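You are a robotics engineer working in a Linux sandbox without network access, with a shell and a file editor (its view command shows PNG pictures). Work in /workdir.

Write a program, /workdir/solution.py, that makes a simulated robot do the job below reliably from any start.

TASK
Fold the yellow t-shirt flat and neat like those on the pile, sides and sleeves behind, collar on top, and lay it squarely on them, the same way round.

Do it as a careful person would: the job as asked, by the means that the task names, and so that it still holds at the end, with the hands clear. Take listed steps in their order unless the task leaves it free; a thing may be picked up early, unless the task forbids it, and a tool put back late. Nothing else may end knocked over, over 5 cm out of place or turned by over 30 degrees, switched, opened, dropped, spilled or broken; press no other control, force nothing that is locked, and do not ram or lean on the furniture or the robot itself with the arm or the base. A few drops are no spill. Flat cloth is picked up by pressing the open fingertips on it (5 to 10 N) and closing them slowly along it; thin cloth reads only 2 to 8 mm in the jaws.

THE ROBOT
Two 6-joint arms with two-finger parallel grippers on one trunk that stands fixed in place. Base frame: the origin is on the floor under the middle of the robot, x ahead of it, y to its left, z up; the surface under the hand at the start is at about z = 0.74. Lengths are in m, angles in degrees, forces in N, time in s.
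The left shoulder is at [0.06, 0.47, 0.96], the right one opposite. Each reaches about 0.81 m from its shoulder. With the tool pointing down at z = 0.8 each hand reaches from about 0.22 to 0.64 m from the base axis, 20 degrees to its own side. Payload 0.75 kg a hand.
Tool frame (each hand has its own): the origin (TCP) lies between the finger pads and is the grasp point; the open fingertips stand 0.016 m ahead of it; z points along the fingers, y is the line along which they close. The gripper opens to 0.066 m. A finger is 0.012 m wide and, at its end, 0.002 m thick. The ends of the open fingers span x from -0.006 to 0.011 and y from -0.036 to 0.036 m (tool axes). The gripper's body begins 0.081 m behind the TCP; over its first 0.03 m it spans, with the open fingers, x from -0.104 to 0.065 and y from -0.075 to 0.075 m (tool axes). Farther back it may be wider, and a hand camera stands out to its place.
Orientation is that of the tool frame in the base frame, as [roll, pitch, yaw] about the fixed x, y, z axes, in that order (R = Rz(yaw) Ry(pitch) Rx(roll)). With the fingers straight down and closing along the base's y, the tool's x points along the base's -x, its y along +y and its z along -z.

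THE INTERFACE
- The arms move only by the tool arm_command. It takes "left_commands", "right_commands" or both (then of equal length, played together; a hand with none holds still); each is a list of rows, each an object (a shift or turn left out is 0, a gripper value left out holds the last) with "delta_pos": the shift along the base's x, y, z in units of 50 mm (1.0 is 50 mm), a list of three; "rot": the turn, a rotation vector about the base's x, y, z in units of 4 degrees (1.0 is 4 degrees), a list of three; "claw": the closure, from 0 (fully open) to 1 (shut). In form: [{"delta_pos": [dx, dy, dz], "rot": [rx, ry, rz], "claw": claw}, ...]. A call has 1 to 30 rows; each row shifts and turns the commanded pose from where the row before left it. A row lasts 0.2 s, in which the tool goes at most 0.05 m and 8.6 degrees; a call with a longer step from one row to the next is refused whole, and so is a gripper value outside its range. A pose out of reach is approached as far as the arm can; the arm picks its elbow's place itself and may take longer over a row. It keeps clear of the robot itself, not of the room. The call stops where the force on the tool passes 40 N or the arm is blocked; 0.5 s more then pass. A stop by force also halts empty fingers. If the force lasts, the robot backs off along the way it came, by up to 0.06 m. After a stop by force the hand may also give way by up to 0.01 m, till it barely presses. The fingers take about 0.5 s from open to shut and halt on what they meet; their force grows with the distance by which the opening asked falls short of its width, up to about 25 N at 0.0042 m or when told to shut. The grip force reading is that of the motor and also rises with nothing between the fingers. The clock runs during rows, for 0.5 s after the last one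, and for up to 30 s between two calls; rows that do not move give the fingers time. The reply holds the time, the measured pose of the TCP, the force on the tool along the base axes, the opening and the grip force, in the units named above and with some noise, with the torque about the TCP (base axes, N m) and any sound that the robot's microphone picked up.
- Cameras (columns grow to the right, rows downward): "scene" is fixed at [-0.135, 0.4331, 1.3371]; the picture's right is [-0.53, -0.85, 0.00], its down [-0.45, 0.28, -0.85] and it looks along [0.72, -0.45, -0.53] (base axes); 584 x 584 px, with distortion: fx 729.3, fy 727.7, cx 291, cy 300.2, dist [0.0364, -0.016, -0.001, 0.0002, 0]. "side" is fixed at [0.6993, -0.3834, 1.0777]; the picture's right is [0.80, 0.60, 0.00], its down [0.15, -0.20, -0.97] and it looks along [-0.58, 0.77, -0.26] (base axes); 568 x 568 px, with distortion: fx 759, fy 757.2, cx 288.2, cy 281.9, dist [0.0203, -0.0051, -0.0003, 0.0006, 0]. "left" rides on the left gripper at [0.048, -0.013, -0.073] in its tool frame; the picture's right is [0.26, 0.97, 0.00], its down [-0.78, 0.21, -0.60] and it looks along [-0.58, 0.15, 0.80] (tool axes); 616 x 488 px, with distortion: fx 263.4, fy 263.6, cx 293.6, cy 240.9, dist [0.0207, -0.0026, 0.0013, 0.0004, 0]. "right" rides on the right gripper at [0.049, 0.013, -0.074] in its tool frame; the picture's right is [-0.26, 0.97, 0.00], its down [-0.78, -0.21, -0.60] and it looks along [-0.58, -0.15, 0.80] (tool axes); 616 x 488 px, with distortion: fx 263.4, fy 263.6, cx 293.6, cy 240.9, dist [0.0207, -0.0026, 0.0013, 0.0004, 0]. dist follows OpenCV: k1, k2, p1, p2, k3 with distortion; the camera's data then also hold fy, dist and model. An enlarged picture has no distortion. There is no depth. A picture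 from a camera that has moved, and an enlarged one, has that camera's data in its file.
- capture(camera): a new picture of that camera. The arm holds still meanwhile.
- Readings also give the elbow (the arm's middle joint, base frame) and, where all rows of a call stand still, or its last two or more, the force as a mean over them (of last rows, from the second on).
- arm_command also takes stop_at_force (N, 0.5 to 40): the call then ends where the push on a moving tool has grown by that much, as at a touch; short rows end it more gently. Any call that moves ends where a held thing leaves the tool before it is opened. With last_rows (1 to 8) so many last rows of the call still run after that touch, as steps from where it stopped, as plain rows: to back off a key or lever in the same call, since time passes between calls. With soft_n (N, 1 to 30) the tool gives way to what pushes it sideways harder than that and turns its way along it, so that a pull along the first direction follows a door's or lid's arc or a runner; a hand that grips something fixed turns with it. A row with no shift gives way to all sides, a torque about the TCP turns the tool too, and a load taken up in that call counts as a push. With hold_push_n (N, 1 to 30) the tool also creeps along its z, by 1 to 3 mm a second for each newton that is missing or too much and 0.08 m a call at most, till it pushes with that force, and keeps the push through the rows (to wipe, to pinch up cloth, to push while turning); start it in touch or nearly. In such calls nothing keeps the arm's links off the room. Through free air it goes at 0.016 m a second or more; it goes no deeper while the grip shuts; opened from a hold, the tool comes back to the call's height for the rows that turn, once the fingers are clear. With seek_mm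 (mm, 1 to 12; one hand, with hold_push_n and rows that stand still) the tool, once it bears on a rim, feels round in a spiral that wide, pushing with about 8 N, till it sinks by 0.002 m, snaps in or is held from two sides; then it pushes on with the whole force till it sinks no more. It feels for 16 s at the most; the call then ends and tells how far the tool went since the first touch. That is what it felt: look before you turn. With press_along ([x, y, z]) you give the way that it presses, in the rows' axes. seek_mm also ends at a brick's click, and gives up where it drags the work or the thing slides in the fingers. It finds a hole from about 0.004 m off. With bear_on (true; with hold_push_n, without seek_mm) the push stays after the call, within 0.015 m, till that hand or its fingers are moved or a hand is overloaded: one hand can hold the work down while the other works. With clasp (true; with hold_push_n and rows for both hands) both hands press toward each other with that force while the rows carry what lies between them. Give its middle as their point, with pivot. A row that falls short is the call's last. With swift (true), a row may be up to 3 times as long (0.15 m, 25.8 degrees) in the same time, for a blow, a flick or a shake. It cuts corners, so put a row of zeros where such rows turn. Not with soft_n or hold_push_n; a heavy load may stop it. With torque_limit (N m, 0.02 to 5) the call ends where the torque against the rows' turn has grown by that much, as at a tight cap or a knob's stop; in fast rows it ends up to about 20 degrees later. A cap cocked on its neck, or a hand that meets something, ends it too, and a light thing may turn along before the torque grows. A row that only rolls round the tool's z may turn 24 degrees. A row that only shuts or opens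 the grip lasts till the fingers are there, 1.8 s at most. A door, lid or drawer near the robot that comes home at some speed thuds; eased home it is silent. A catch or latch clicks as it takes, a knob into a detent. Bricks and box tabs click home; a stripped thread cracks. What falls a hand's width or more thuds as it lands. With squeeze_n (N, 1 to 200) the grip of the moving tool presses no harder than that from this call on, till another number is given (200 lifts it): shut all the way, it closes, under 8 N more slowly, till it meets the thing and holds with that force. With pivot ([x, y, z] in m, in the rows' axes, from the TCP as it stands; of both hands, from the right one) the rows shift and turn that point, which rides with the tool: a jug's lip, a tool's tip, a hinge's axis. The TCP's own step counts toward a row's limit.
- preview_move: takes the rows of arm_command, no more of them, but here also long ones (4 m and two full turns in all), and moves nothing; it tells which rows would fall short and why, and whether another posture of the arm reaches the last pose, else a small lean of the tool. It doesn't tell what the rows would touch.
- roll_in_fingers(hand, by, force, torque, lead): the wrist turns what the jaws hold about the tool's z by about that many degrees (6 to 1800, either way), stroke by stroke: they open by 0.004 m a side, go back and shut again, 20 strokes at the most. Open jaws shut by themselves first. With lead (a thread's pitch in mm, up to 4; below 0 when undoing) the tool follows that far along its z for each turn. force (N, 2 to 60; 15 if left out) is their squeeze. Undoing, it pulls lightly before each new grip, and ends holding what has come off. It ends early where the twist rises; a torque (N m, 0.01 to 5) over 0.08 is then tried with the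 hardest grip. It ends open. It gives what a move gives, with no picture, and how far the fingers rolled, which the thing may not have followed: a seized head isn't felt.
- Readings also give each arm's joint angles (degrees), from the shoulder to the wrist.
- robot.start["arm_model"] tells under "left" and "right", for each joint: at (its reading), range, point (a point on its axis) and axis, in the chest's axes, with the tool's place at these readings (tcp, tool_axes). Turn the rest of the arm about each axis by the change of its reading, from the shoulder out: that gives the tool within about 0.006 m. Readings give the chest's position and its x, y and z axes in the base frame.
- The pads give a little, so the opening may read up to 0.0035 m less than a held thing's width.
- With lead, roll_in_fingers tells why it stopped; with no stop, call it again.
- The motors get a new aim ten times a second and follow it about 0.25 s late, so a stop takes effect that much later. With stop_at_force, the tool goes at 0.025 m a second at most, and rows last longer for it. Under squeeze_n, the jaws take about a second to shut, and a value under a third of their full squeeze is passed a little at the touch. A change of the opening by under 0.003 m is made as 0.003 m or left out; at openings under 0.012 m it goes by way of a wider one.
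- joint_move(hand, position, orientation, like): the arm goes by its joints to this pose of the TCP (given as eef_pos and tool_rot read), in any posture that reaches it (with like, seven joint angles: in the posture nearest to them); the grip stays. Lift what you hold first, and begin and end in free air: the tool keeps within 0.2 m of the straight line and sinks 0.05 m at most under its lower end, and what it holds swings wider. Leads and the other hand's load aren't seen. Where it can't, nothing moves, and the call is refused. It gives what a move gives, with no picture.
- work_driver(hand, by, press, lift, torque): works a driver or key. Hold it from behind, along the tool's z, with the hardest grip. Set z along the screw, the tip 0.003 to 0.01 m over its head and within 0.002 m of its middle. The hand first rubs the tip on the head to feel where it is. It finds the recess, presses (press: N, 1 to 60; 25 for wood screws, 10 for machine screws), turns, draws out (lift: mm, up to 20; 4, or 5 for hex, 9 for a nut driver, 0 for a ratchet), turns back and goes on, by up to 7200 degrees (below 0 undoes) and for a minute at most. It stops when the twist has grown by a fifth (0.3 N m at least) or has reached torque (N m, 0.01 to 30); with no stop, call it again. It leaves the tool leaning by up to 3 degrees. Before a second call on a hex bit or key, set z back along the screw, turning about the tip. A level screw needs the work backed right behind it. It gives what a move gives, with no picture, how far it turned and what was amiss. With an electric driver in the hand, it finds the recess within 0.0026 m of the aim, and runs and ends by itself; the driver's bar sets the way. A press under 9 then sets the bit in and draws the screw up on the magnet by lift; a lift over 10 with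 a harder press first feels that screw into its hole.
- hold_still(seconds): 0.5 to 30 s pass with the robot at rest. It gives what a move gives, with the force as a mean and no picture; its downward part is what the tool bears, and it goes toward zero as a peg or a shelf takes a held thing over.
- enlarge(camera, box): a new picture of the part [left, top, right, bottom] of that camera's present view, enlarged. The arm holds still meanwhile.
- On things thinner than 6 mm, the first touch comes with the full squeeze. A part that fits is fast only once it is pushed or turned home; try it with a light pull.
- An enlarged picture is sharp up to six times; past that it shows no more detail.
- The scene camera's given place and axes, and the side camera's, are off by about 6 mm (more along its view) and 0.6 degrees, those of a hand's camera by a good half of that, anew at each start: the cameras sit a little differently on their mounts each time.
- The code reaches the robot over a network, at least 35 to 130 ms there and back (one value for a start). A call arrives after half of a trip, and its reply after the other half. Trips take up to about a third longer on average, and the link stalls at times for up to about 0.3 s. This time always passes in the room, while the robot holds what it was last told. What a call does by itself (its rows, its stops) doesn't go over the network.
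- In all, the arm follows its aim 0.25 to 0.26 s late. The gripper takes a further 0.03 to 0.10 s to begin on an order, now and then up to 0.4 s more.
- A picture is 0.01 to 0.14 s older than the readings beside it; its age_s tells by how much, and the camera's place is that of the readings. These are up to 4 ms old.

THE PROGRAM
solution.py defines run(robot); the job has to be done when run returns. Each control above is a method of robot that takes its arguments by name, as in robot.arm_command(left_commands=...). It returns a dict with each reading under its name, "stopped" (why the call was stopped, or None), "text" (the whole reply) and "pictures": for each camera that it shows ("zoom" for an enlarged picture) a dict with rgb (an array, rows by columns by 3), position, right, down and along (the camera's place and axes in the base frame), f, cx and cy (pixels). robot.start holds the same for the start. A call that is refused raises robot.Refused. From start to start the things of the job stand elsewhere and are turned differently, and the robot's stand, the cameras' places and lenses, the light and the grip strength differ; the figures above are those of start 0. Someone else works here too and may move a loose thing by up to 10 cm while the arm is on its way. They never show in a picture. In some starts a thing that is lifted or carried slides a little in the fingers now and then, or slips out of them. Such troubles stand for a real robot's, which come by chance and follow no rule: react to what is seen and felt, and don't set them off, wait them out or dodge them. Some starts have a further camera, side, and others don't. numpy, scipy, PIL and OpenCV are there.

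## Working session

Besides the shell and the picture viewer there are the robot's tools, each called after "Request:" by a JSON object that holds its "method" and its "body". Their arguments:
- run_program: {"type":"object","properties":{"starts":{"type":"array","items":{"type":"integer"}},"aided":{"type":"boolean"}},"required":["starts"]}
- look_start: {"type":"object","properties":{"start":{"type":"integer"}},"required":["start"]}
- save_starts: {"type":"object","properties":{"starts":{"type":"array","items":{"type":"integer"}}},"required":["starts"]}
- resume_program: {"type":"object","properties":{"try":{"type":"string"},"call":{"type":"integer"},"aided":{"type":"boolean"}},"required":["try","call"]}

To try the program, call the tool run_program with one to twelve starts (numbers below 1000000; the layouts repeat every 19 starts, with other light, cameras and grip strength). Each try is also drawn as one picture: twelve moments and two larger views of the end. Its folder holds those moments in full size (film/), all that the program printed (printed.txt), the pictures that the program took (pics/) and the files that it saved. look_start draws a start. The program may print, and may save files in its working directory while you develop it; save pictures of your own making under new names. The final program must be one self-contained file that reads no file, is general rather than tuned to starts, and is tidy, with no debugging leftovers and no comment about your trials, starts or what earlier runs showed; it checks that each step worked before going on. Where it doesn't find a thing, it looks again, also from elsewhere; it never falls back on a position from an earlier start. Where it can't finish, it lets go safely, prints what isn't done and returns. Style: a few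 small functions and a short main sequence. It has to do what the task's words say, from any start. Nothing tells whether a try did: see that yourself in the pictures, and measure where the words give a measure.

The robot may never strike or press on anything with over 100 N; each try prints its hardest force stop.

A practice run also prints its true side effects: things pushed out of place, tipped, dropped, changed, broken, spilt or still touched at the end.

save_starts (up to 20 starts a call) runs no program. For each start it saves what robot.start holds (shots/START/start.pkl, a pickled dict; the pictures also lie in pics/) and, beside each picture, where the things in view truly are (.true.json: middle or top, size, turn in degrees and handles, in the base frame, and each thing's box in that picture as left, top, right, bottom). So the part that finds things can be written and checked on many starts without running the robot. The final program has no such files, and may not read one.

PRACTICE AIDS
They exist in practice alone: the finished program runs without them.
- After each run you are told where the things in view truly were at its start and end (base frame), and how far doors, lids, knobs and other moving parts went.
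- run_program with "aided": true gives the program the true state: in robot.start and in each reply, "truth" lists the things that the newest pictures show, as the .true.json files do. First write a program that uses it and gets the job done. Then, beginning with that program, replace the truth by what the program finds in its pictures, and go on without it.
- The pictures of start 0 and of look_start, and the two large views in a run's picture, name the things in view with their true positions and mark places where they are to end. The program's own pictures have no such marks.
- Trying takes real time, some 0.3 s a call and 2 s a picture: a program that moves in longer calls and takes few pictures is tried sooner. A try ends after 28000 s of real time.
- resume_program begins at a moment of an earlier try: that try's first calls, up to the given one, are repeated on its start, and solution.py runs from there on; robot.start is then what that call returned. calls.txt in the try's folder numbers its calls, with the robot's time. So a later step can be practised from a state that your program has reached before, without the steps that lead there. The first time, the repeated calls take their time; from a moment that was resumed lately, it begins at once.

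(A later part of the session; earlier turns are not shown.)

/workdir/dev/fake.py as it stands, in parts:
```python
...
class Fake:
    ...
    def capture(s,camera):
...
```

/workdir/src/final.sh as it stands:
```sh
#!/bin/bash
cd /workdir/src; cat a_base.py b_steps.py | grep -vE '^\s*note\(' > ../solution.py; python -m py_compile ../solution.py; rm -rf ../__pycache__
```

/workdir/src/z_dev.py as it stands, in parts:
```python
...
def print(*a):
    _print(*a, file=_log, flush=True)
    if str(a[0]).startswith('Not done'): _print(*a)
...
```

Request:
{"method": "run_program", "body": {"starts": [212,213,214,215,216,217,218,333,457,581,704,826]}}

```text
start 212: the program ran to its end; ended at 248 s after 212 calls; force stops 0; side effects: none; picture: runs/062_start212/film.png
truly, at the start (base frame, m): yellow t-shirt middle [0.473, 0.047, 0.742], its own corners (two of the hem, then the upper outer ends) [[0.234, 0.202, 0.742], [0.25, -0.13, 0.742], [0.6, -0.199, 0.743], [0.575, 0.305, 0.743]], the middle of its top edge [0.676, 0.057, 0.742], 100% lying open; folded red t-shirt middle [0.419, -0.474, 0.771], turned -108.0 degrees; folded teal t-shirt middle [0.417, -0.469, 0.75], turned -110.0 degrees
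truly, at the end (base frame, m): yellow t-shirt middle [0.407, -0.478, 0.792], its own corners (two of the hem, then the upper outer ends) [[0.498, -0.494, 0.783], [0.483, -0.538, 0.783], [0.44, -0.45, 0.791], [0.428, -0.528, 0.782]], the middle of its top edge [0.514, -0.522, 0.783], 29% lying open; folded red t-shirt middle [0.416, -0.478, 0.771], turned -108.0 degrees; folded teal t-shirt middle [0.415, -0.479, 0.75], turned -108.0 degrees

start 213: the program ran to its end; ended at 239 s after 211 calls; force stops 0; side effects: none; picture: runs/062_start213/film.png
truly, at the start (base frame, m): yellow t-shirt middle [0.452, 0.076, 0.742], its own corners (two of the hem, then the upper outer ends) [[0.234, 0.26, 0.742], [0.209, -0.072, 0.742], [0.547, -0.184, 0.743], [0.586, 0.319, 0.743]], the middle of its top edge [0.654, 0.061, 0.742], 100% lying open; folded red t-shirt middle [0.516, -0.344, 0.771], turned -63.0 degrees; folded teal t-shirt middle [0.512, -0.345, 0.75], turned -66.0 degrees
truly, at the end (base frame, m): yellow t-shirt middle [0.497, -0.366, 0.792], its own corners (two of the hem, then the upper outer ends) [[0.568, -0.306, 0.783], [0.596, -0.364, 0.783], [0.518, -0.348, 0.798], [0.535, -0.379, 0.782]], the middle of its top edge [0.601, -0.318, 0.783], 30% lying open; folded red t-shirt middle [0.511, -0.349, 0.771], turned -68.0 degrees; folded teal t-shirt middle [0.507, -0.344, 0.75], turned -67.0 degrees

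start 214: the program ran to its end; ended at 267 s after 215 calls; force stops 0; side effects: none; picture: runs/062_start214/film.png
truly, at the start (base frame, m): yellow t-shirt middle [0.461, -0.064, 0.742], its own corners (two of the hem, then the upper outer ends) [[0.253, 0.131, 0.742], [0.21, -0.199, 0.742], [0.542, -0.329, 0.743], [0.607, 0.171, 0.743]], the middle of its top edge [0.662, -0.09, 0.742], 100% lying open; folded red t-shirt middle [0.525, -0.506, 0.771], turned -81.0 degrees; folded teal t-shirt middle [0.524, -0.498, 0.75], turned -84.0 degrees
truly, at the end (base frame, m): yellow t-shirt middle [0.501, -0.498, 0.793], its own corners (two of the hem, then the upper outer ends) [[0.579, -0.474, 0.783], [0.603, -0.508, 0.784], [0.538, -0.464, 0.793], [0.521, -0.534, 0.783]], the middle of its top edge [0.616, -0.467, 0.783], 29% lying open; folded red t-shirt middle [0.516, -0.492, 0.771], turned -80.0 degrees; folded teal t-shirt middle [0.516, -0.486, 0.75], turned -81.0 degrees

start 215: the program ran to its end; ended at 271 s after 240 calls; force stops 0; side effects: none; picture: runs/062_start215/film.png
truly, at the start (base frame, m): yellow t-shirt middle [0.447, -0.054, 0.742], its own corners (two of the hem, then the upper outer ends) [[0.211, 0.105, 0.742], [0.221, -0.228, 0.742], [0.57, -0.303, 0.743], [0.554, 0.202, 0.743]], the middle of its top edge [0.65, -0.048, 0.742], 100% lying open; folded red t-shirt middle [0.458, -0.489, 0.771], turned -108.0 degrees; folded teal t-shirt middle [0.457, -0.484, 0.75], turned -111.0 degrees
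truly, at the end (base frame, m): yellow t-shirt middle [0.441, -0.477, 0.793], its own corners (two of the hem, then the upper outer ends) [[0.53, -0.481, 0.783], [0.524, -0.529, 0.783], [0.498, -0.449, 0.791], [0.449, -0.51, 0.783]], the middle of its top edge [0.552, -0.508, 0.783], 29% lying open; folded red t-shirt middle [0.453, -0.482, 0.771], turned -109.0 degrees; folded teal t-shirt middle [0.458, -0.482, 0.75], turned -109.0 degrees

start 216: the program ran to its end; ended at 205 s after 172 calls; force stops 0; side effects: none; picture: runs/062_start216/film.png
truly, at the start (base frame, m): yellow t-shirt middle [0.467, 0.076, 0.742], its own corners (two of the hem, then the upper outer ends) [[0.277, 0.289, 0.742], [0.205, -0.036, 0.742], [0.524, -0.196, 0.743], [0.634, 0.297, 0.743]], the middle of its top edge [0.665, 0.031, 0.742], 100% lying open; folded red t-shirt middle [0.358, -0.32, 0.771], turned -85.0 degrees; folded teal t-shirt middle [0.358, -0.315, 0.75], turned -88.0 degrees
truly, at the end (base frame, m): yellow t-shirt middle [0.357, -0.323, 0.792], its own corners (two of the hem, then the upper outer ends) [[0.448, -0.299, 0.783], [0.453, -0.365, 0.783], [0.398, -0.279, 0.791], [0.384, -0.359, 0.783]], the middle of its top edge [0.471, -0.329, 0.783], 28% lying open; folded red t-shirt middle [0.365, -0.321, 0.771], turned -89.0 degrees; folded teal t-shirt middle [0.366, -0.319, 0.75], turned -90.0 degrees

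start 217: the program ran to its end; ended at 235 s after 193 calls; force stops 0; side effects: none; picture: runs/062_start217/film.png
truly, at the start (base frame, m): yellow t-shirt middle [0.465, 0.096, 0.742], its own corners (two of the hem, then the upper outer ends) [[0.242, 0.273, 0.742], [0.226, -0.059, 0.742], [0.567, -0.162, 0.743], [0.592, 0.342, 0.743]], the middle of its top edge [0.668, 0.086, 0.742], 100% lying open; folded red t-shirt middle [0.384, -0.378, 0.771], turned -58.0 degrees; folded teal t-shirt middle [0.379, -0.379, 0.75], turned -61.0 degrees
truly, at the end (base frame, m): yellow t-shirt middle [0.394, -0.367, 0.792], its own corners (two of the hem, then the upper outer ends) [[0.471, -0.302, 0.783], [0.49, -0.336, 0.783], [0.407, -0.312, 0.791], [0.43, -0.393, 0.783]], the middle of its top edge [0.5, -0.326, 0.788], 28% lying open; folded red t-shirt middle [0.403, -0.363, 0.771], turned -66.0 degrees; folded teal t-shirt middle [0.402, -0.366, 0.75], turned -67.0 degrees

start 218: the program ran to its end; ended at 230 s after 198 calls; force stops 0; side effects: none; picture: runs/062_start218/film.png
truly, at the start (base frame, m): yellow t-shirt middle [0.438, -0.007, 0.742], its own corners (two of the hem, then the upper outer ends) [[0.207, 0.16, 0.742], [0.206, -0.173, 0.742], [0.552, -0.26, 0.743], [0.553, 0.245, 0.743]], the middle of its top edge [0.641, -0.008, 0.742], 100% lying open
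truly, at the end (base frame, m): yellow t-shirt middle [0.437, -0.487, 0.792], its own corners (two of the hem, then the upper outer ends) [[0.511, -0.459, 0.783], [0.538, -0.496, 0.783], [0.474, -0.443, 0.795], [0.466, -0.524, 0.783]], the middle of its top edge [0.556, -0.479, 0.783], 30% lying open; folded red t-shirt middle [0.444, -0.482, 0.771], turned -84.0 degrees; folded teal t-shirt middle [0.447, -0.477, 0.75], turned -85.0 degrees

start 333: the program ran to its end; ended at 207 s after 178 calls; force stops 0; side effects: none; picture: runs/062_start333/film.png
truly, at the start (base frame, m): yellow t-shirt middle [0.424, 0.115, 0.742], its own corners (two of the hem, then the upper outer ends) [[0.181, 0.265, 0.742], [0.205, -0.067, 0.742], [0.557, -0.128, 0.743], [0.521, 0.375, 0.743]], the middle of its top edge [0.627, 0.13, 0.742], 100% lying open; folded red t-shirt middle [0.33, -0.399, 0.771], turned -86.0 degrees; folded teal t-shirt middle [0.331, -0.394, 0.75], turned -89.0 degrees
truly, at the end (base frame, m): yellow t-shirt middle [0.323, -0.411, 0.792], its own corners (two of the hem, then the upper outer ends) [[0.409, -0.398, 0.783], [0.421, -0.443, 0.784], [0.331, -0.366, 0.791], [0.361, -0.447, 0.783]], the middle of its top edge [0.439, -0.423, 0.783], 29% lying open; folded red t-shirt middle [0.334, -0.41, 0.771], turned -90.0 degrees; folded teal t-shirt middle [0.334, -0.409, 0.75], turned -91.0 degrees

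start 457: the program ran to its end; ended at 259 s after 211 calls; force stops 0; side effects: none; picture: runs/062_start457/film.png
truly, at the start (base frame, m): yellow t-shirt middle [0.471, 0.036, 0.742], its own corners (two of the hem, then the upper outer ends) [[0.315, 0.274, 0.742], [0.195, -0.036, 0.742], [0.487, -0.241, 0.743], [0.669, 0.23, 0.743]], the middle of its top edge [0.66, -0.038, 0.742], 100% lying open; folded red t-shirt middle [0.488, -0.464, 0.771], turned -95.0 degrees
truly, at the end (base frame, m): yellow t-shirt middle [0.473, -0.461, 0.793], its own corners (two of the hem, then the upper outer ends) [[0.572, -0.437, 0.783], [0.57, -0.489, 0.783], [0.524, -0.432, 0.79], [0.484, -0.502, 0.782]], the middle of its top edge [0.587, -0.458, 0.783], 29% lying open; folded red t-shirt middle [0.484, -0.462, 0.771], turned -93.0 degrees; folded teal t-shirt middle [0.483, -0.463, 0.75], turned -93.0 degrees

start 581: the program ran to its end; ended at 266 s after 217 calls; force stops 0; side effects: none; picture: runs/062_start581/film.png
truly, at the start (base frame, m): yellow t-shirt middle [0.497, 0.162, 0.742], its own corners (two of the hem, then the upper outer ends) [[0.273, 0.337, 0.742], [0.259, 0.005, 0.742], [0.602, -0.095, 0.743], [0.622, 0.409, 0.743]], the middle of its top edge [0.7, 0.153, 0.742], 100% lying open; folded red t-shirt middle [0.43, -0.306, 0.771], turned -72.0 degrees; folded teal t-shirt middle [0.428, -0.3, 0.75], turned -75.0 degrees
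truly, at the end (base frame, m): yellow t-shirt middle [0.402, -0.296, 0.794], its own corners (two of the hem, then the upper outer ends) [[0.454, -0.26, 0.79], [0.473, -0.311, 0.787], [0.487, -0.255, 0.783], [0.399, -0.327, 0.783]], the middle of its top edge [0.515, -0.225, 0.783], 31% lying open; folded red t-shirt middle [0.425, -0.295, 0.771], turned -75.0 degrees; folded teal t-shirt middle [0.426, -0.29, 0.75], turned -75.0 degrees

start 704: the program ran to its end; ended at 259 s after 210 calls; force stops 0; side effects: none; picture: runs/062_start704/film.png
truly, at the start (base frame, m): yellow t-shirt middle [0.471, 0.036, 0.742], its own corners (two of the hem, then the upper outer ends) [[0.315, 0.274, 0.742], [0.195, -0.036, 0.742], [0.487, -0.241, 0.743], [0.669, 0.23, 0.743]], the middle of its top edge [0.66, -0.038, 0.742], 100% lying open
truly, at the end (base frame, m): yellow t-shirt middle [0.466, -0.466, 0.792], its own corners (two of the hem, then the upper outer ends) [[0.558, -0.431, 0.783], [0.56, -0.494, 0.783], [0.511, -0.43, 0.794], [0.483, -0.503, 0.783]], the middle of its top edge [0.58, -0.469, 0.784], 29% lying open; folded red t-shirt middle [0.482, -0.467, 0.771], turned -95.0 degrees; folded teal t-shirt middle [0.479, -0.467, 0.75], turned -95.0 degrees

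start 826: the program ran to its end; ended at 235 s after 194 calls; force stops 0; side effects: none; picture: runs/062_start826/film.png
truly, at the start (base frame, m): yellow t-shirt middle [0.438, -0.007, 0.742], its own corners (two of the hem, then the upper outer ends) [[0.207, 0.16, 0.742], [0.206, -0.173, 0.742], [0.552, -0.26, 0.743], [0.553, 0.245, 0.743]], the middle of its top edge [0.641, -0.008, 0.742], 100% lying open; folded red t-shirt middle [0.435, -0.484, 0.771], turned -84.0 degrees; folded teal t-shirt middle [0.436, -0.477, 0.75], turned -86.0 degrees
truly, at the end (base frame, m): yellow t-shirt middle [0.435, -0.487, 0.792], its own corners (two of the hem, then the upper outer ends) [[0.53, -0.447, 0.783], [0.537, -0.492, 0.783], [0.457, -0.437, 0.791], [0.456, -0.525, 0.783]], the middle of its top edge [0.547, -0.477, 0.791], 29% lying open; folded red t-shirt middle [0.451, -0.483, 0.771], turned -84.0 degrees; folded teal t-shirt middle [0.452, -0.478, 0.75], turned -86.0 degrees
```

```bash
cd /workdir; tail -n 5 runs/062*/printed.txt | grep -v '^$' | grep -B1 -v '==>' ; python dev/top.py 062 0
```

```text
(no output)
```

View /workdir/pics/m.png

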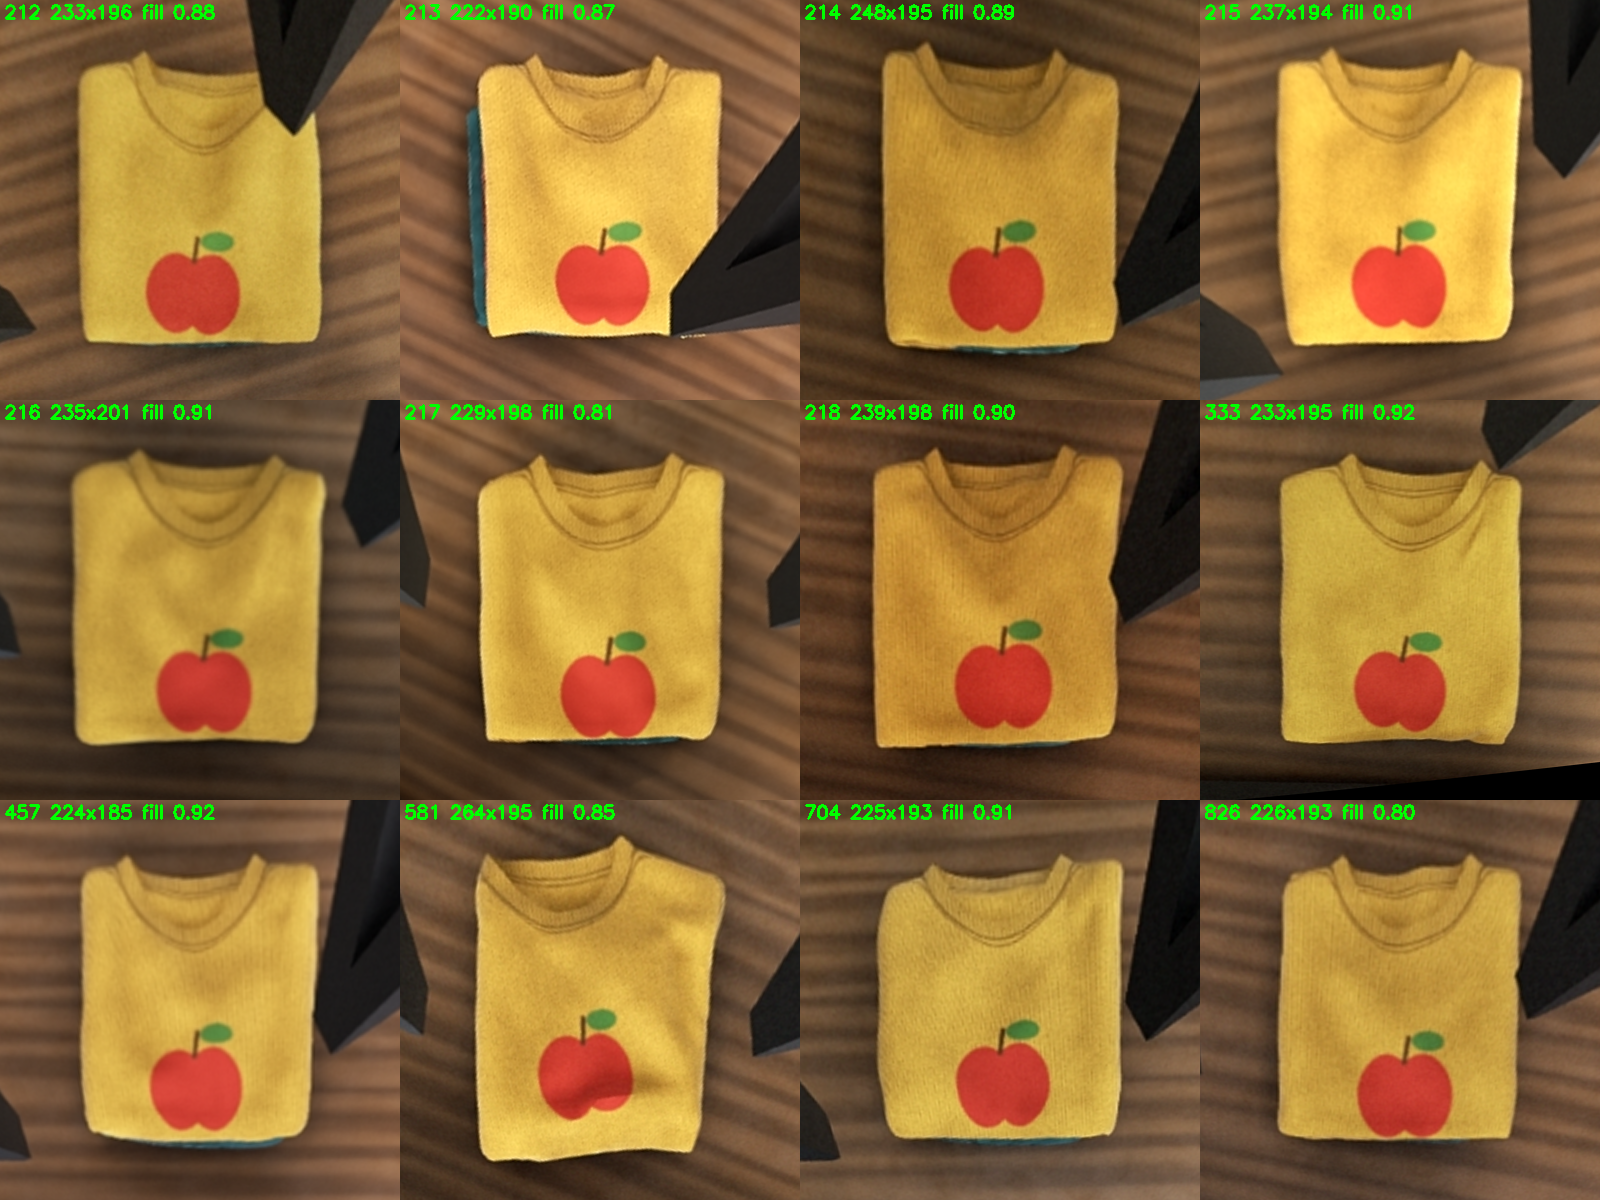

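View /workdir/runs/062_start581/film.png

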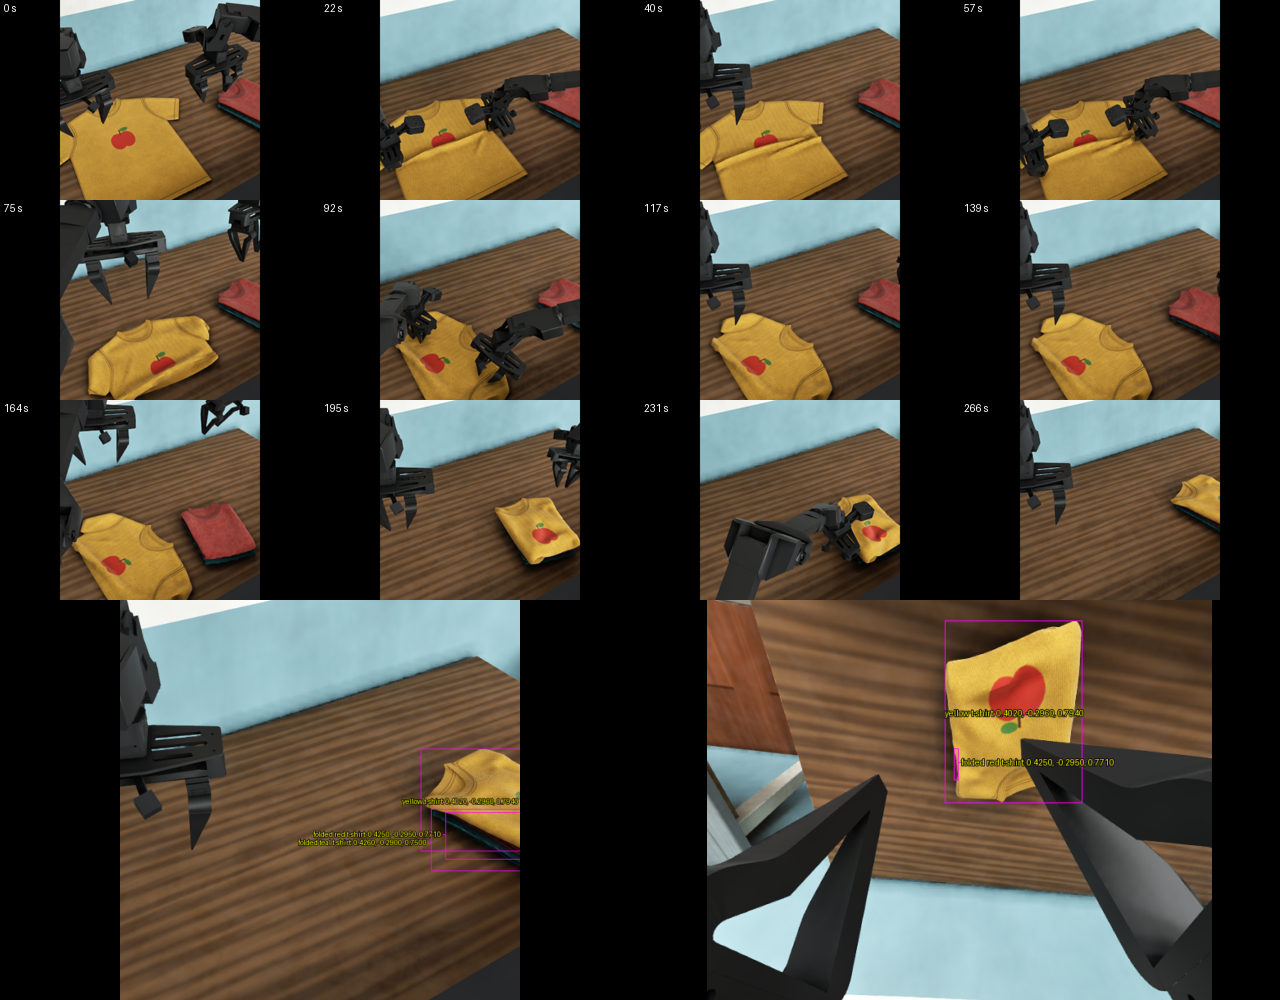

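```bash
cd /workdir; awk '{printf "%s:%s%s ", $1,$2,($4=="capture"?"c":"")}' runs/062_start581/calls.txt; echo; ls runs/062_start581/pics | grep png | tr '\n' ' '; python - <<'E'
import cv2,numpy as np,glob
fs=sorted(glob.glob('/workdir/runs/062_start581/film/*.png'))[1:5]
cv2.imwrite('/workdir/pics/m.png',np.vstack([np.hstack([cv2.resize(cv2.imread(f),(700,700)) for f in fs[i:i+2]]) for i in (0,2)]))
E
```

```text
1:1.6 2:1.8c 3:1.9c 4:3.5 5:3.7c 6:3.8c 7:5.1 8:5.2c 9:5.3c 10:8.1 11:8.2c 12:8.3c 13:11.2 14:11.3c 15:11.5c 16:12.7 17:13.6 18:15.0 19:16.1 20:21.7 21:23.1 22:24.6 23:26.4 24:27.8 25:29.3 26:30.9 27:32.4 28:33.7 29:34.8 30:36.4 31:40.2 32:42.5 33:42.6c 34:42.8c 35:44.2 36:44.3c 37:44.5c 38:45.7 39:45.9c 40:46.0c 41:48.7 42:48.8c 43:49.0c 44:51.7 45:51.8c 46:52.0c 47:53.2 48:54.0 49:54.9 50:56.4 51:57.4 52:63.0 53:65.7 54:69.2 55:70.2 56:71.8 57:74.9 58:75.0c 59:75.1c 60:76.6 61:76.7c 62:76.9c 63:78.1 64:78.3c 65:78.4c 66:80.8 67:81.0c 68:81.1c 69:82.4 70:83.4 71:84.2 72:85.6 73:86.7 74:92.2 75:93.5 76:96.9 77:97.0c 78:97.2c 79:98.4 80:98.6c 81:98.7c 82:100.2 83:100.3c 84:100.5c 85:102.7 86:104.0 87:104.1c 88:105.3 89:105.5c 90:106.7 91:106.9c 92:110.5 93:110.7c 94:111.9 95:112.8 96:113.6 97:115.0 98:116.1 99:117.1 100:117.9 101:119.2 102:120.2 103:121.7 104:125.1 105:125.2c 106:126.5 107:126.6c 108:127.9 109:128.0c 110:131.9 111:132.1c 112:133.3 113:134.2 114:135.0 115:136.4 116:137.5 117:138.5 118:139.4 119:140.6 120:141.8 121:143.1 122:143.9 123:145.4 124:148.0 125:148.2c 126:149.6 127:149.8c 128:151.0 129:151.1c 130:153.2 131:156.1 132:156.2c 133:158.8 134:161.1 135:161.2c 136:161.4c 137:162.8 138:163.0c 139:163.1c 140:164.4 141:164.5c 142:164.7c 143:168.9 144:169.0c 145:169.2c 146:170.5 147:171.3 148:172.1 149:173.6 150:174.6 151:176.8 152:181.7 153:184.8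 154:187.6 155:188.6 156:189.9 157:191.5 158:194.6 159:196.8 160:197.0c 161:198.4 162:198.6c 163:200.0 164:200.1c 165:206.8 166:208.9 167:209.0c 168:210.5 169:210.6c 170:211.9 171:212.0c 172:213.1 173:213.2c 174:214.5 175:214.6c 176:216.1 177:216.2c 178:218.5 179:222.0 180:222.1c 181:223.4 182:224.2 183:225.1 184:226.6 185:227.6 186:228.6 187:229.4 188:230.7 189:231.9 190:233.0 191:234.4 192:237.2 193:239.0 194:239.1c 195:240.4 196:240.5c 197:241.8 198:241.9c 199:245.8 200:246.0c 201:247.2 202:248.2 203:249.6 204:250.7 205:251.7 206:252.6 207:253.8 208:255.1 209:256.1 210:257.5 211:261.1 212:261.3c 213:262.6 214:262.7c 215:263.9 216:264.1c 217:265.8 
000_left.png 000_right.png 000_scene.png 000_side.png 002_left.png 003_right.png 005_left.png 006_right.png 009_left.png 010_right.png 012_left.png 013_right.png 016_left.png 017_right.png 039_left.png 040_right.png 042_left.png 043_right.png 046_left.png 047_right.png 049_left.png 050_right.png 053_left.png 054_right.png 070_left.png 071_right.png 073_left.png 074_right.png 076_left.png 077_right.png 080_left.png 081_right.png 092_left.png 093_right.png 096_left.png 097_right.png 099_left.png 100_right.png 104_right.png 106_right.png 108_right.png 111_right.png 125_right.png 127_right.png 129_right.png 132_right.png 148_right.png 150_right.png 152_right.png 156_left.png 159_left.png 160_right.png 162_left.png 163_right.png 166_left.png 167_right.png 169_left.png 170_right.png 188_right.png 190_right.png 192_right.png 196_right.png 198_right.png 200_right.png 202_right.png 204_right.png 206_right.png 210_left.png 225_right.png 227_right.png 229_right.png 232_right.png 245_right.png 247_right.png 249_right.png 
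```

View /workdir/pics/m.png

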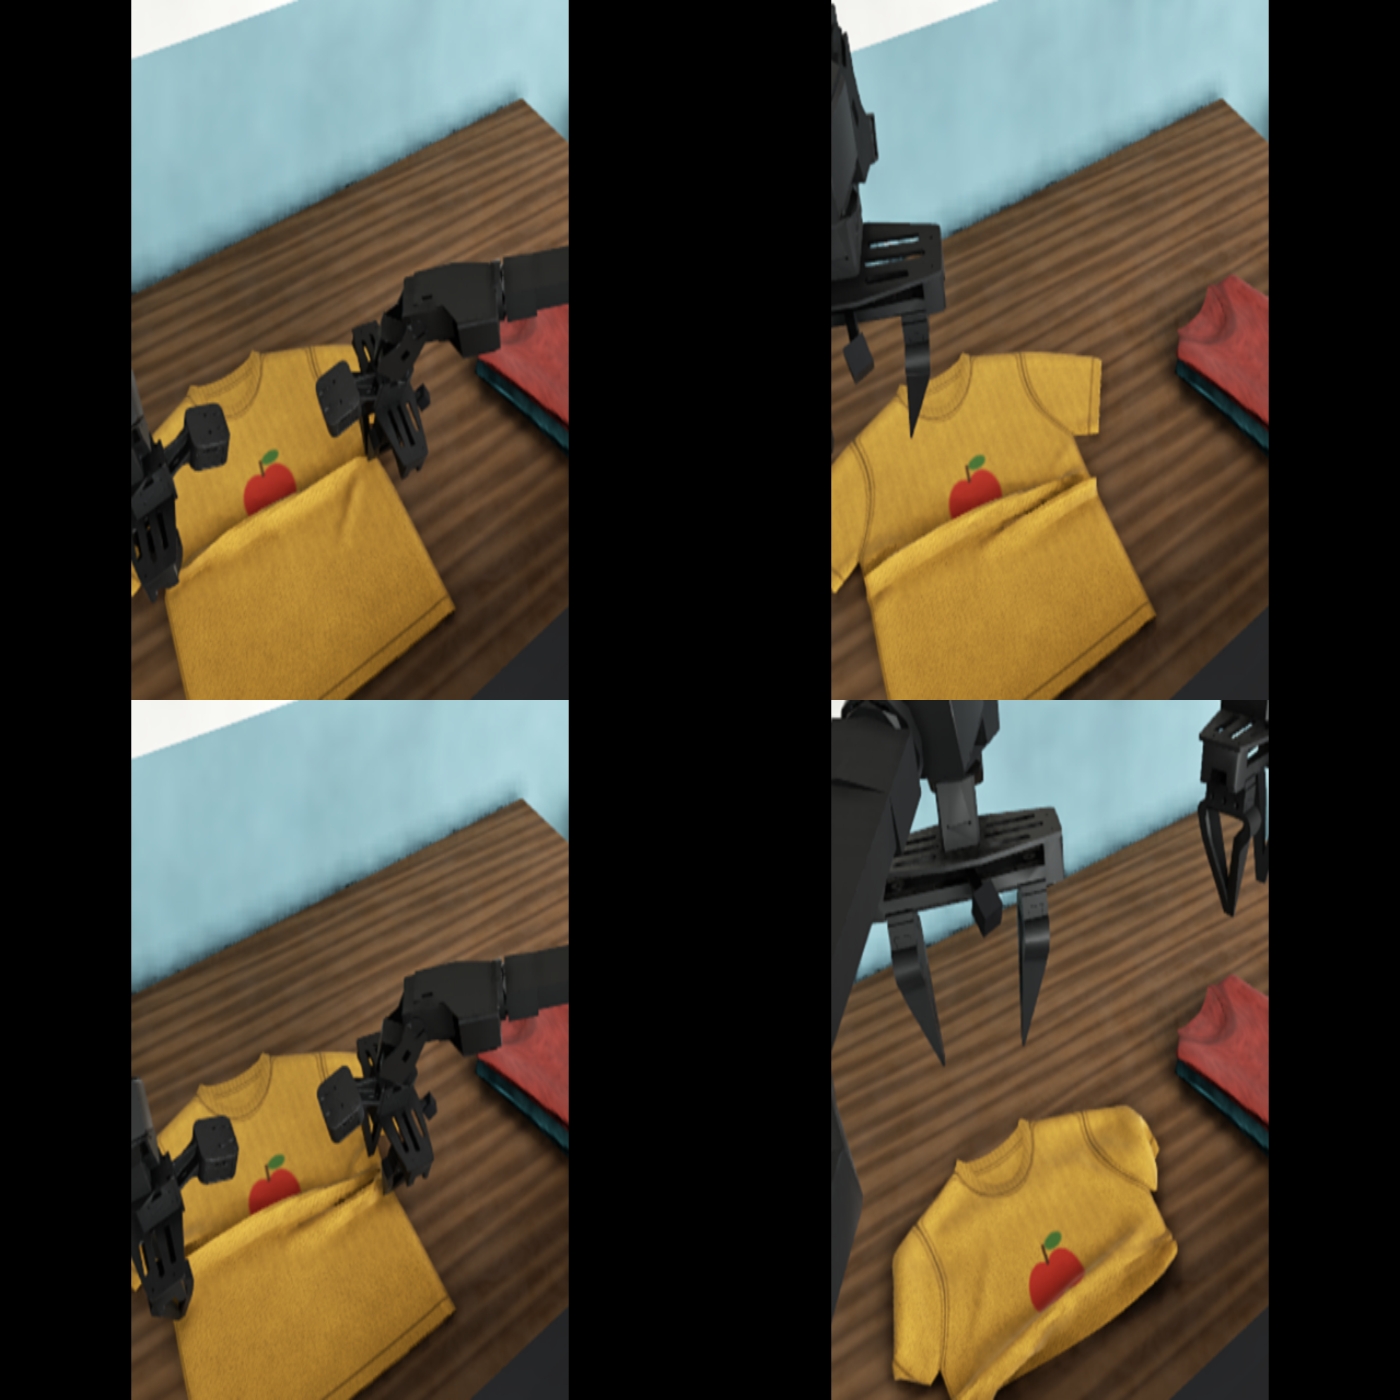

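```bash
cd /workdir; python - <<'E'
import glob,re,numpy as np
W=[];R=[]
for r in sorted(glob.glob('runs/0[3-6]*_start*')):
    try: T=open(r+'/log.txt').read()
    except: continue
    a=T.split(' half:')[0]
    p=re.findall(r'pinch: widths=(\S+) miss=(\S+)',a); l=re.findall(r'laid: widths=(\S+)',a); h=re.findall(r'hang1: widths=(\S+)',a)
    if not p: continue
    w=eval(p[0][0]); W.append(w)
    if min(w)<0.0030 or len(p)>1: print(r[5:], int(r.split('start')[1])%19,[x[0] for x in p],'hang',h,'laid',l, 'again' in a, p[0][1])
W=np.array(W)*1000; print(len(W)); print(np.percentile(W,[0,1,5,25,50,75,95,100],axis=0).T)
E
cat > solution.py <<'E'
import cv2
def run(robot):
    s = robot.start
    print({k: s[k] for k in s if 'grip' in k or 'force' in k or 'eef' in k or 'rot' in k})
    for c in ('left', 'right', 'scene', 'side'):
        cv2.imwrite('x_%s.png' % c, robot.capture(camera=c)['pictures'][c]['rgb'][:, :, ::-1])
E
```

```text
030_start7 7 ['[0.0054,0.0027]'] hang ['[0.0029,0.0026]'] laid [] False [[0.0027,-0.0011,0.0001],[0.0043,0.0014,0.0001]]
031_start10 10 ['[0.0031,0.002]'] hang [] laid [] False [[0.0006,-0.0012,0.0007],[0.0042,0.0033,-0.001]]
031_start11 11 ['[0.0054,0.0021]'] hang ['[0.0031,0.002]'] laid [] False [[0.0044,-0.0011,0.0005],[0.0028,0.0051,0.0028]]
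032_start41 3 ['[0.0049,0.0023]', '[0.0047,0.0044]'] hang ['[0.0044,0.004]'] laid [] False [[0.0043,-0.0018,0.001],[0.0053,0.0026,-0.0012]]
032_start48 10 ['[0.0034,0.0029]'] hang ['[0.0034,0.0027]'] laid [] False [[0.0003,-0.0006,0.0001],[0.0061,0.0023,-0.0029]]
042_start60 3 ['[0.0068,0.0022]', '[0.0068,0.0045]'] hang ['[0.0032,0.0043]'] laid [] False [[0.0012,0.0008,0.0007],[0.0029,0.0007,-0.001]]
042_start64 7 ['[0.0053,0.0029]'] hang ['[0.0029,0.0029]'] laid [] False [[0.0031,-0.0005,-0.0008],[0.0055,0.0022,-0.0]]
043_start105 10 ['[0.0062,0.0027]'] hang ['[0.0031,0.0027]'] laid [] False [[0.0044,-0.0019,0.0021],[0.0041,0.002,-0.0014]]
044_start111 16 ['[0.0027,0.0051]'] hang ['[0.0027,0.0041]'] laid ['[0.0028,0.0043]'] False [[0.0024,-0.0007,0.0032],[0.0008,0.0001,-0.0016]]
044_start115 1 ['[0.0029,0.0032]'] hang ['[0.0029,0.0029]'] laid ['[0.0029,0.0032]'] False [[0.0038,-0.0032,0.0],[0.0047,0.0003,0.0002]]
045_start4 4 ['[0.0033,0.0026]'] hang ['[0.0033,0.0022]'] laid [] True [[0.0047,-0.0029,-0.001],[0.0028,0.0019,-0.0015]]
046_start124 10 ['[0.003,0.0026]'] hang ['[0.003,0.0026]'] laid ['[0.003,0.0026]'] False [[0.0046,-0.0014,-0.0001],[0.0057,0.0033,0.0005]]
046_start125 11 ['[0.0055,0.0018]', '[0.0035,0.003]'] hang ['[0.0032,0.0028]'] laid ['[0.0032,0.0028]'] False [[0.0058,-0.0013,-0.0],[0.005,0.0045,0.003]]
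046_start126 12 ['[0.004,0.0029]'] hang ['[0.0039,0.0029]'] laid ['[0.004,0.0027]'] False [[0.0024,-0.0017,-0.0004],[0.0011,0.001,0.0002]]
047_start105 10 ['[0.0055,0.0023]', '[0.0055,0.0035]'] hang ['[0.0031,0.0035]'] laid ['[0.0031,0.0035]'] False [[0.0034,-0.0008,0.0025],[0.0047,0.0014,-0.0018]]
047_start111 16 ['[0.0025,0.0062]', '[0.0033,0.0062]'] hang ['[0.0032,0.0029]'] laid ['[0.0034,0.0029]'] False [[0.003,-0.0015,0.0026],[0.0011,0.0008,-0.0017]]
047_start130 16 ['[0.0029,0.0046]'] hang ['[0.0029,0.0041]'] laid ['[0.0029,0.0041]'] False [[0.0077,-0.0039,0.0042],[0.0015,0.0021,-0.0022]]
048_start105 10 ['[0.0031,0.002]', '[0.0031,0.0039]'] hang ['[0.0031,0.0035]'] laid ['[0.0031,0.0035]'] False [[0.0041,-0.0021,0.0024],[0.0059,0.0022,-0.002]]
048_start111 16 ['[0.0028,0.003]'] hang ['[0.0028,0.0027]'] laid ['[0.0028,0.0026]'] False [[0.0033,-0.002,0.0028],[0.0006,0.0006,-0.0024]]
048_start130 16 ['[0.0029,0.0035]'] hang ['[0.0029,0.0035]'] laid ['[0.0029,0.0035]'] False [[0.0075,-0.0031,0.0039],[0.0029,0.0022,-0.0022]]
049_start111 16 ['[0.0028,0.0047]'] hang ['[0.0027,0.0044]'] laid ['[0.0026,0.0044]'] False [[0.0033,-0.0006,0.0031],[0.0024,0.0002,-0.0013]]
049_start122 8 ['[0.0061,0.0029]'] hang ['[0.0032,0.0027]'] laid ['[0.0032,0.0027]'] False [[0.0034,-0.0012,0.0007],[0.0048,0.0026,-0.0037]]
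049_start130 16 ['[0.0029,0.0038]'] hang ['[0.0029,0.0035]'] laid ['[0.0029,0.0035]'] False [[0.0059,-0.003,0.0034],[0.0027,0.0028,-0.0021]]
050_start139 6 ['[0.0067,0.0025]', '[0.0067,0.0048]'] hang ['[0.0035,0.0046]'] laid ['[0.0035,0.0044]'] False [[0.0065,-0.0028,0.0006],[0.0046,0.0018,-0.0009]]
050_start149 16 ['[0.0027,0.0066]'] hang ['[0.0027,0.0027]'] laid ['[0.0027,0.0027]'] False [[0.0059,-0.0045,0.0035],[0.0025,0.0011,-0.0019]]
050_start152 0 ['[0.0028,0.0059]'] hang ['[0.0027,0.0029]'] laid ['[0.0027,0.0029]'] False [[0.0004,-0.0005,-0.0],[0.0028,0.0008,0.0]]
051_start140 7 ['[0.0043,0.0027]'] hang ['[0.004,0.0027]'] laid ['[0.0043,0.0027]'] False [[0.0051,-0.0024,-0.0001],[0.0059,0.0019,-0.0004]]
052_start160 8 ['[0.0045,0.0027]'] hang ['[0.0043,0.0027]'] laid ['[0.0043,0.0027]'] False [[0.0037,-0.0026,-0.0003],[0.0044,0.0021,-0.0031]]
052_start187 16 ['[0.0029,0.0038]'] hang ['[0.0029,0.0035]'] laid ['[0.0029,0.0035]'] False [[0.0054,-0.0025,0.0022],[0.0033,0.0012,-0.0018]]
061_start206 16 ['[0.0028,0.0032]'] hang ['[0.0028,0.003]'] laid ['[0.0025,0.003]'] False [[0.0056,-0.0023,0.0023],[0.0033,-0.0001,-0.0024]]
176
[[2.5   2.7   2.9   3.2   4.    5.725 6.6   7.1  ]
 [1.8   2.    2.6   3.2   4.2   5.5   6.525 7.3  ]]
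```

Request:
{"method": "resume_program", "body": {"try": "062_start581", "call": 20}}

```text
start 581: the program ran to its end; ended at 22 s after 4 calls; force stops 0; side effects: vt shirt is still touched; picture: runs/063_start581/film.png
truly, at the start (base frame, m): yellow t-shirt middle [0.497, 0.162, 0.742], its own corners (two of the hem, then the upper outer ends) [[0.273, 0.337, 0.742], [0.259, 0.005, 0.742], [0.602, -0.095, 0.743], [0.622, 0.409, 0.743]], the middle of its top edge [0.7, 0.153, 0.742], 100% lying open; folded red t-shirt middle [0.43, -0.306, 0.771], turned -72.0 degrees; folded teal t-shirt middle [0.428, -0.3, 0.75], turned -75.0 degrees
truly, at the end (base frame, m): yellow t-shirt middle [0.499, 0.163, 0.743], its own corners (two of the hem, then the upper outer ends) [[0.289, 0.336, 0.742], [0.28, 0.002, 0.743], [0.6, -0.091, 0.742], [0.604, 0.413, 0.742]], the middle of its top edge [0.691, 0.16, 0.742], 100% lying open; folded teal t-shirt middle [0.428, -0.3, 0.75], turned -75.0 degrees; folded red t-shirt middle [0.43, -0.306, 0.771], turned -72.0 degrees
{'left_eef_pos': [0.4911, 0.313, 0.7574], 'left_tool_rot': [-178.4, 6.9, 83.8], 'left_wrist_force': [-2.2, 0.7, 9.4], 'left_grip_width': 0.006, 'left_finger_force': 3.4, 'right_eef_pos': [0.4725, 0.0124, 0.7629], 'right_tool_rot': [-169.0, 13.2, -93.3], 'right_wrist_force': [-2.8, -2.6, 9.6], 'right_grip_width': 0.0018, 'right_finger_force': 33.1}
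```

```bash
cd /workdir; bash src/final.sh; python - <<'E'
import cv2,numpy as np
d='runs/063_start581/'
I=[cv2.resize(cv2.imread(d+'x_%s.png'%c),(820,650)) for c in ('left','right','scene','side')]
cv2.imwrite('pics/m.png',np.vstack([np.hstack(I[:2]),np.hstack(I[2:])]))
E
sed -n 1,14p runs/045_start4/log.txt | cut -c1-220; sed -n 1,14p runs/031_start10/log.txt | cut -c1-220;  sed -n 1,12p runs/031_start11/log.txt | cut -c1-220
```

```text
V {'n': 4}
#12 t7 open: shirt=(0.214 0.089 -4.1) misfit=0.0017
   ERR [[0.0155,0.0129,-0.05,0.0352,-0.0005,-0.0037,-0.0026,-0.004,-0.0005,0.0028],[0.0076,-0.0177,-0.0295,0.0018,0.0005,0.0037,-0.0038,-0.0003,-0.0061,0.0026]]
   TRUE [[0.234,0.26,0.742],[0.209,-0.072,0.742]] gap 0.333 sl [[0.548,-0.184,0.743],[0.585,0.32,0.743]] neck [0.654,0.061,0.742] top 0.748
#22 t18 pinch: widths=[0.0033,0.0026] miss=[[0.0047,-0.0029,-0.001],[0.0028,0.0019,-0.0015]]
#23 t20 hang1: widths=[0.0033,0.0022] z=[0.9985,0.993]
#25 t25 slipped: w=[0.0,0.0022]
#26 t28 again: the cloth slipped from the fingers:
#42 t42 open: shirt=(0.495 -0.155 34.4) misfit=0.0656
   ERR [[-0.0252,-0.3609,-0.1049,0.1029,0.0006,0.0001,0.0059,-0.0015,0.0065,0.0037],[-0.0948,-0.1928,-0.4824,-0.0447,0.0007,0.0041,0.0112,-0.0058,0.0093,-0.0164]]
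   TRUE [[0.531,0.199,0.742],[0.482,-0.088,0.744]] gap 0.291 sl [[0.453,-0.133,0.742],[0.567,0.259,0.743]] neck [0.558,0.018,0.742] top 0.791
#42 t42 again: the yellow t-shirt doesn't lie open and flat:
#55 t54 open: shirt=(0.181 0.212 -26.5) misfit=0.1215
   ERR [[-0.0172,0.0145,-0.1111,0.043,0.0005,0.0057,0.0066,0.0032,0.0021,-0.0242],[-0.0108,-0.0493,-0.0088,0.009,-0.0005,-0.0057,0.0066,-0.0022,0.0021,-0.0195]]
V {'lean': 14, 'touch': 6, 'gain': (0.5, 0.5, 0.8), 'pat': True, 'bite': 0.05, 'shift': 0.02, 'skew': 0.015, 'y': -0.125, 'du': 0.009, 'inward': {'left': 14, 'right': -6}}
   LAG [ 1. -1. -2.] -0.1
#12 t7 open: shirt=(0.194 0.102 4.1) misfit=0.0019 error=0.0029
   ERR [[0.0053,-0.022,-0.0129,0.0153,0.0005,0.0009,0.0007,-0.0041,0.0009,-0.0082],[-0.0073,0.0289,0.0267,-0.1064,-0.0005,-0.0009,-0.0009,-0.0033,0.0023,0.0002]]
   TRUE [[0.181,0.265,0.742],[0.205,-0.067,0.742]] gap 0.333 sl [[0.557,-0.128,0.743],[0.521,0.375,0.743]] neck [0.627,0.13,0.742] top 0.748
#22 t20 pinch: widths=[0.0031,0.002] miss=[[0.0006,-0.0012,0.0007],[0.0042,0.0033,-0.001]]
   NOTE stopped in row 10 (right hand): the held thing left the tool; the commanded pose is now the measured one #23 [[0.564, 0.254, 1.018], [0.558, -0.053, 0.993]]
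Traceback (most recent call last):
  File "solution.py", line 729, in run
    try: (dev_run if 'dev_run' in globals() else _run)(robot)
         ~~~~~~~~~~~~~~~~~~~~~~~~~~~~~~~~~~~~~~~~~~~~~^^^^^^^
  File "solution.py", line 643, in run
    fold_in_half(arms)
    ~~~~~~~~~~~~^^^^^^
V {'lean': 14, 'touch': 6, 'gain': (0.5, 0.5, 0.8), 'pat': True, 'bite': 0.05, 'shift': 0.01, 'skew': 0.015, 'y': -0.125, 'du': 0.009, 'inward': {'left': 14, 'right': -6}}
   LAG [ 0. -3.  4.] -0.1
#12 t7 open: shirt=(0.264 0.175 -2.5) misfit=0.002 error=0.0028
   ERR [[-0.0143,-0.0212,0.0418,0.0205,0.0003,0.0003,0.002,0.001,0.0003,0.0021],[0.0164,0.0139,-0.0788,0.0122,-0.0003,-0.0002,-0.0013,0.0016,0.0007,-0.0011]]
   TRUE [[0.273,0.337,0.742],[0.259,0.005,0.742]] gap 0.332 sl [[0.602,-0.095,0.743],[0.622,0.409,0.743]] neck [0.7,0.153,0.742] top 0.748
#21 t22 pinch: widths=[0.0054,0.0021] miss=[[0.0044,-0.0011,0.0005],[0.0028,0.0051,0.0028]]
#22 t25 hang1: widths=[0.0031,0.002] z=[1.002,0.9761]
   LAG [-1. -2.  6.] -0.1
#34 t37 half: shirt=(0.103 0.091 2.0) fold=0.2122 misfit=0.0097
   TRUE [[0.505,0.258,0.742],[0.497,-0.07,0.742]] gap 0.328 sl [[0.441,-0.094,0.741],[0.425,0.268,0.741]] neck [0.541,0.105,0.742] top 0.771
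#43 t50 slid: z=[0.7457,0.751] f=[[-7.6,5.4,5.0],[-3.1,-8.0,6.8]]
   LAG [ 1. -1.  6.] -0.42
```

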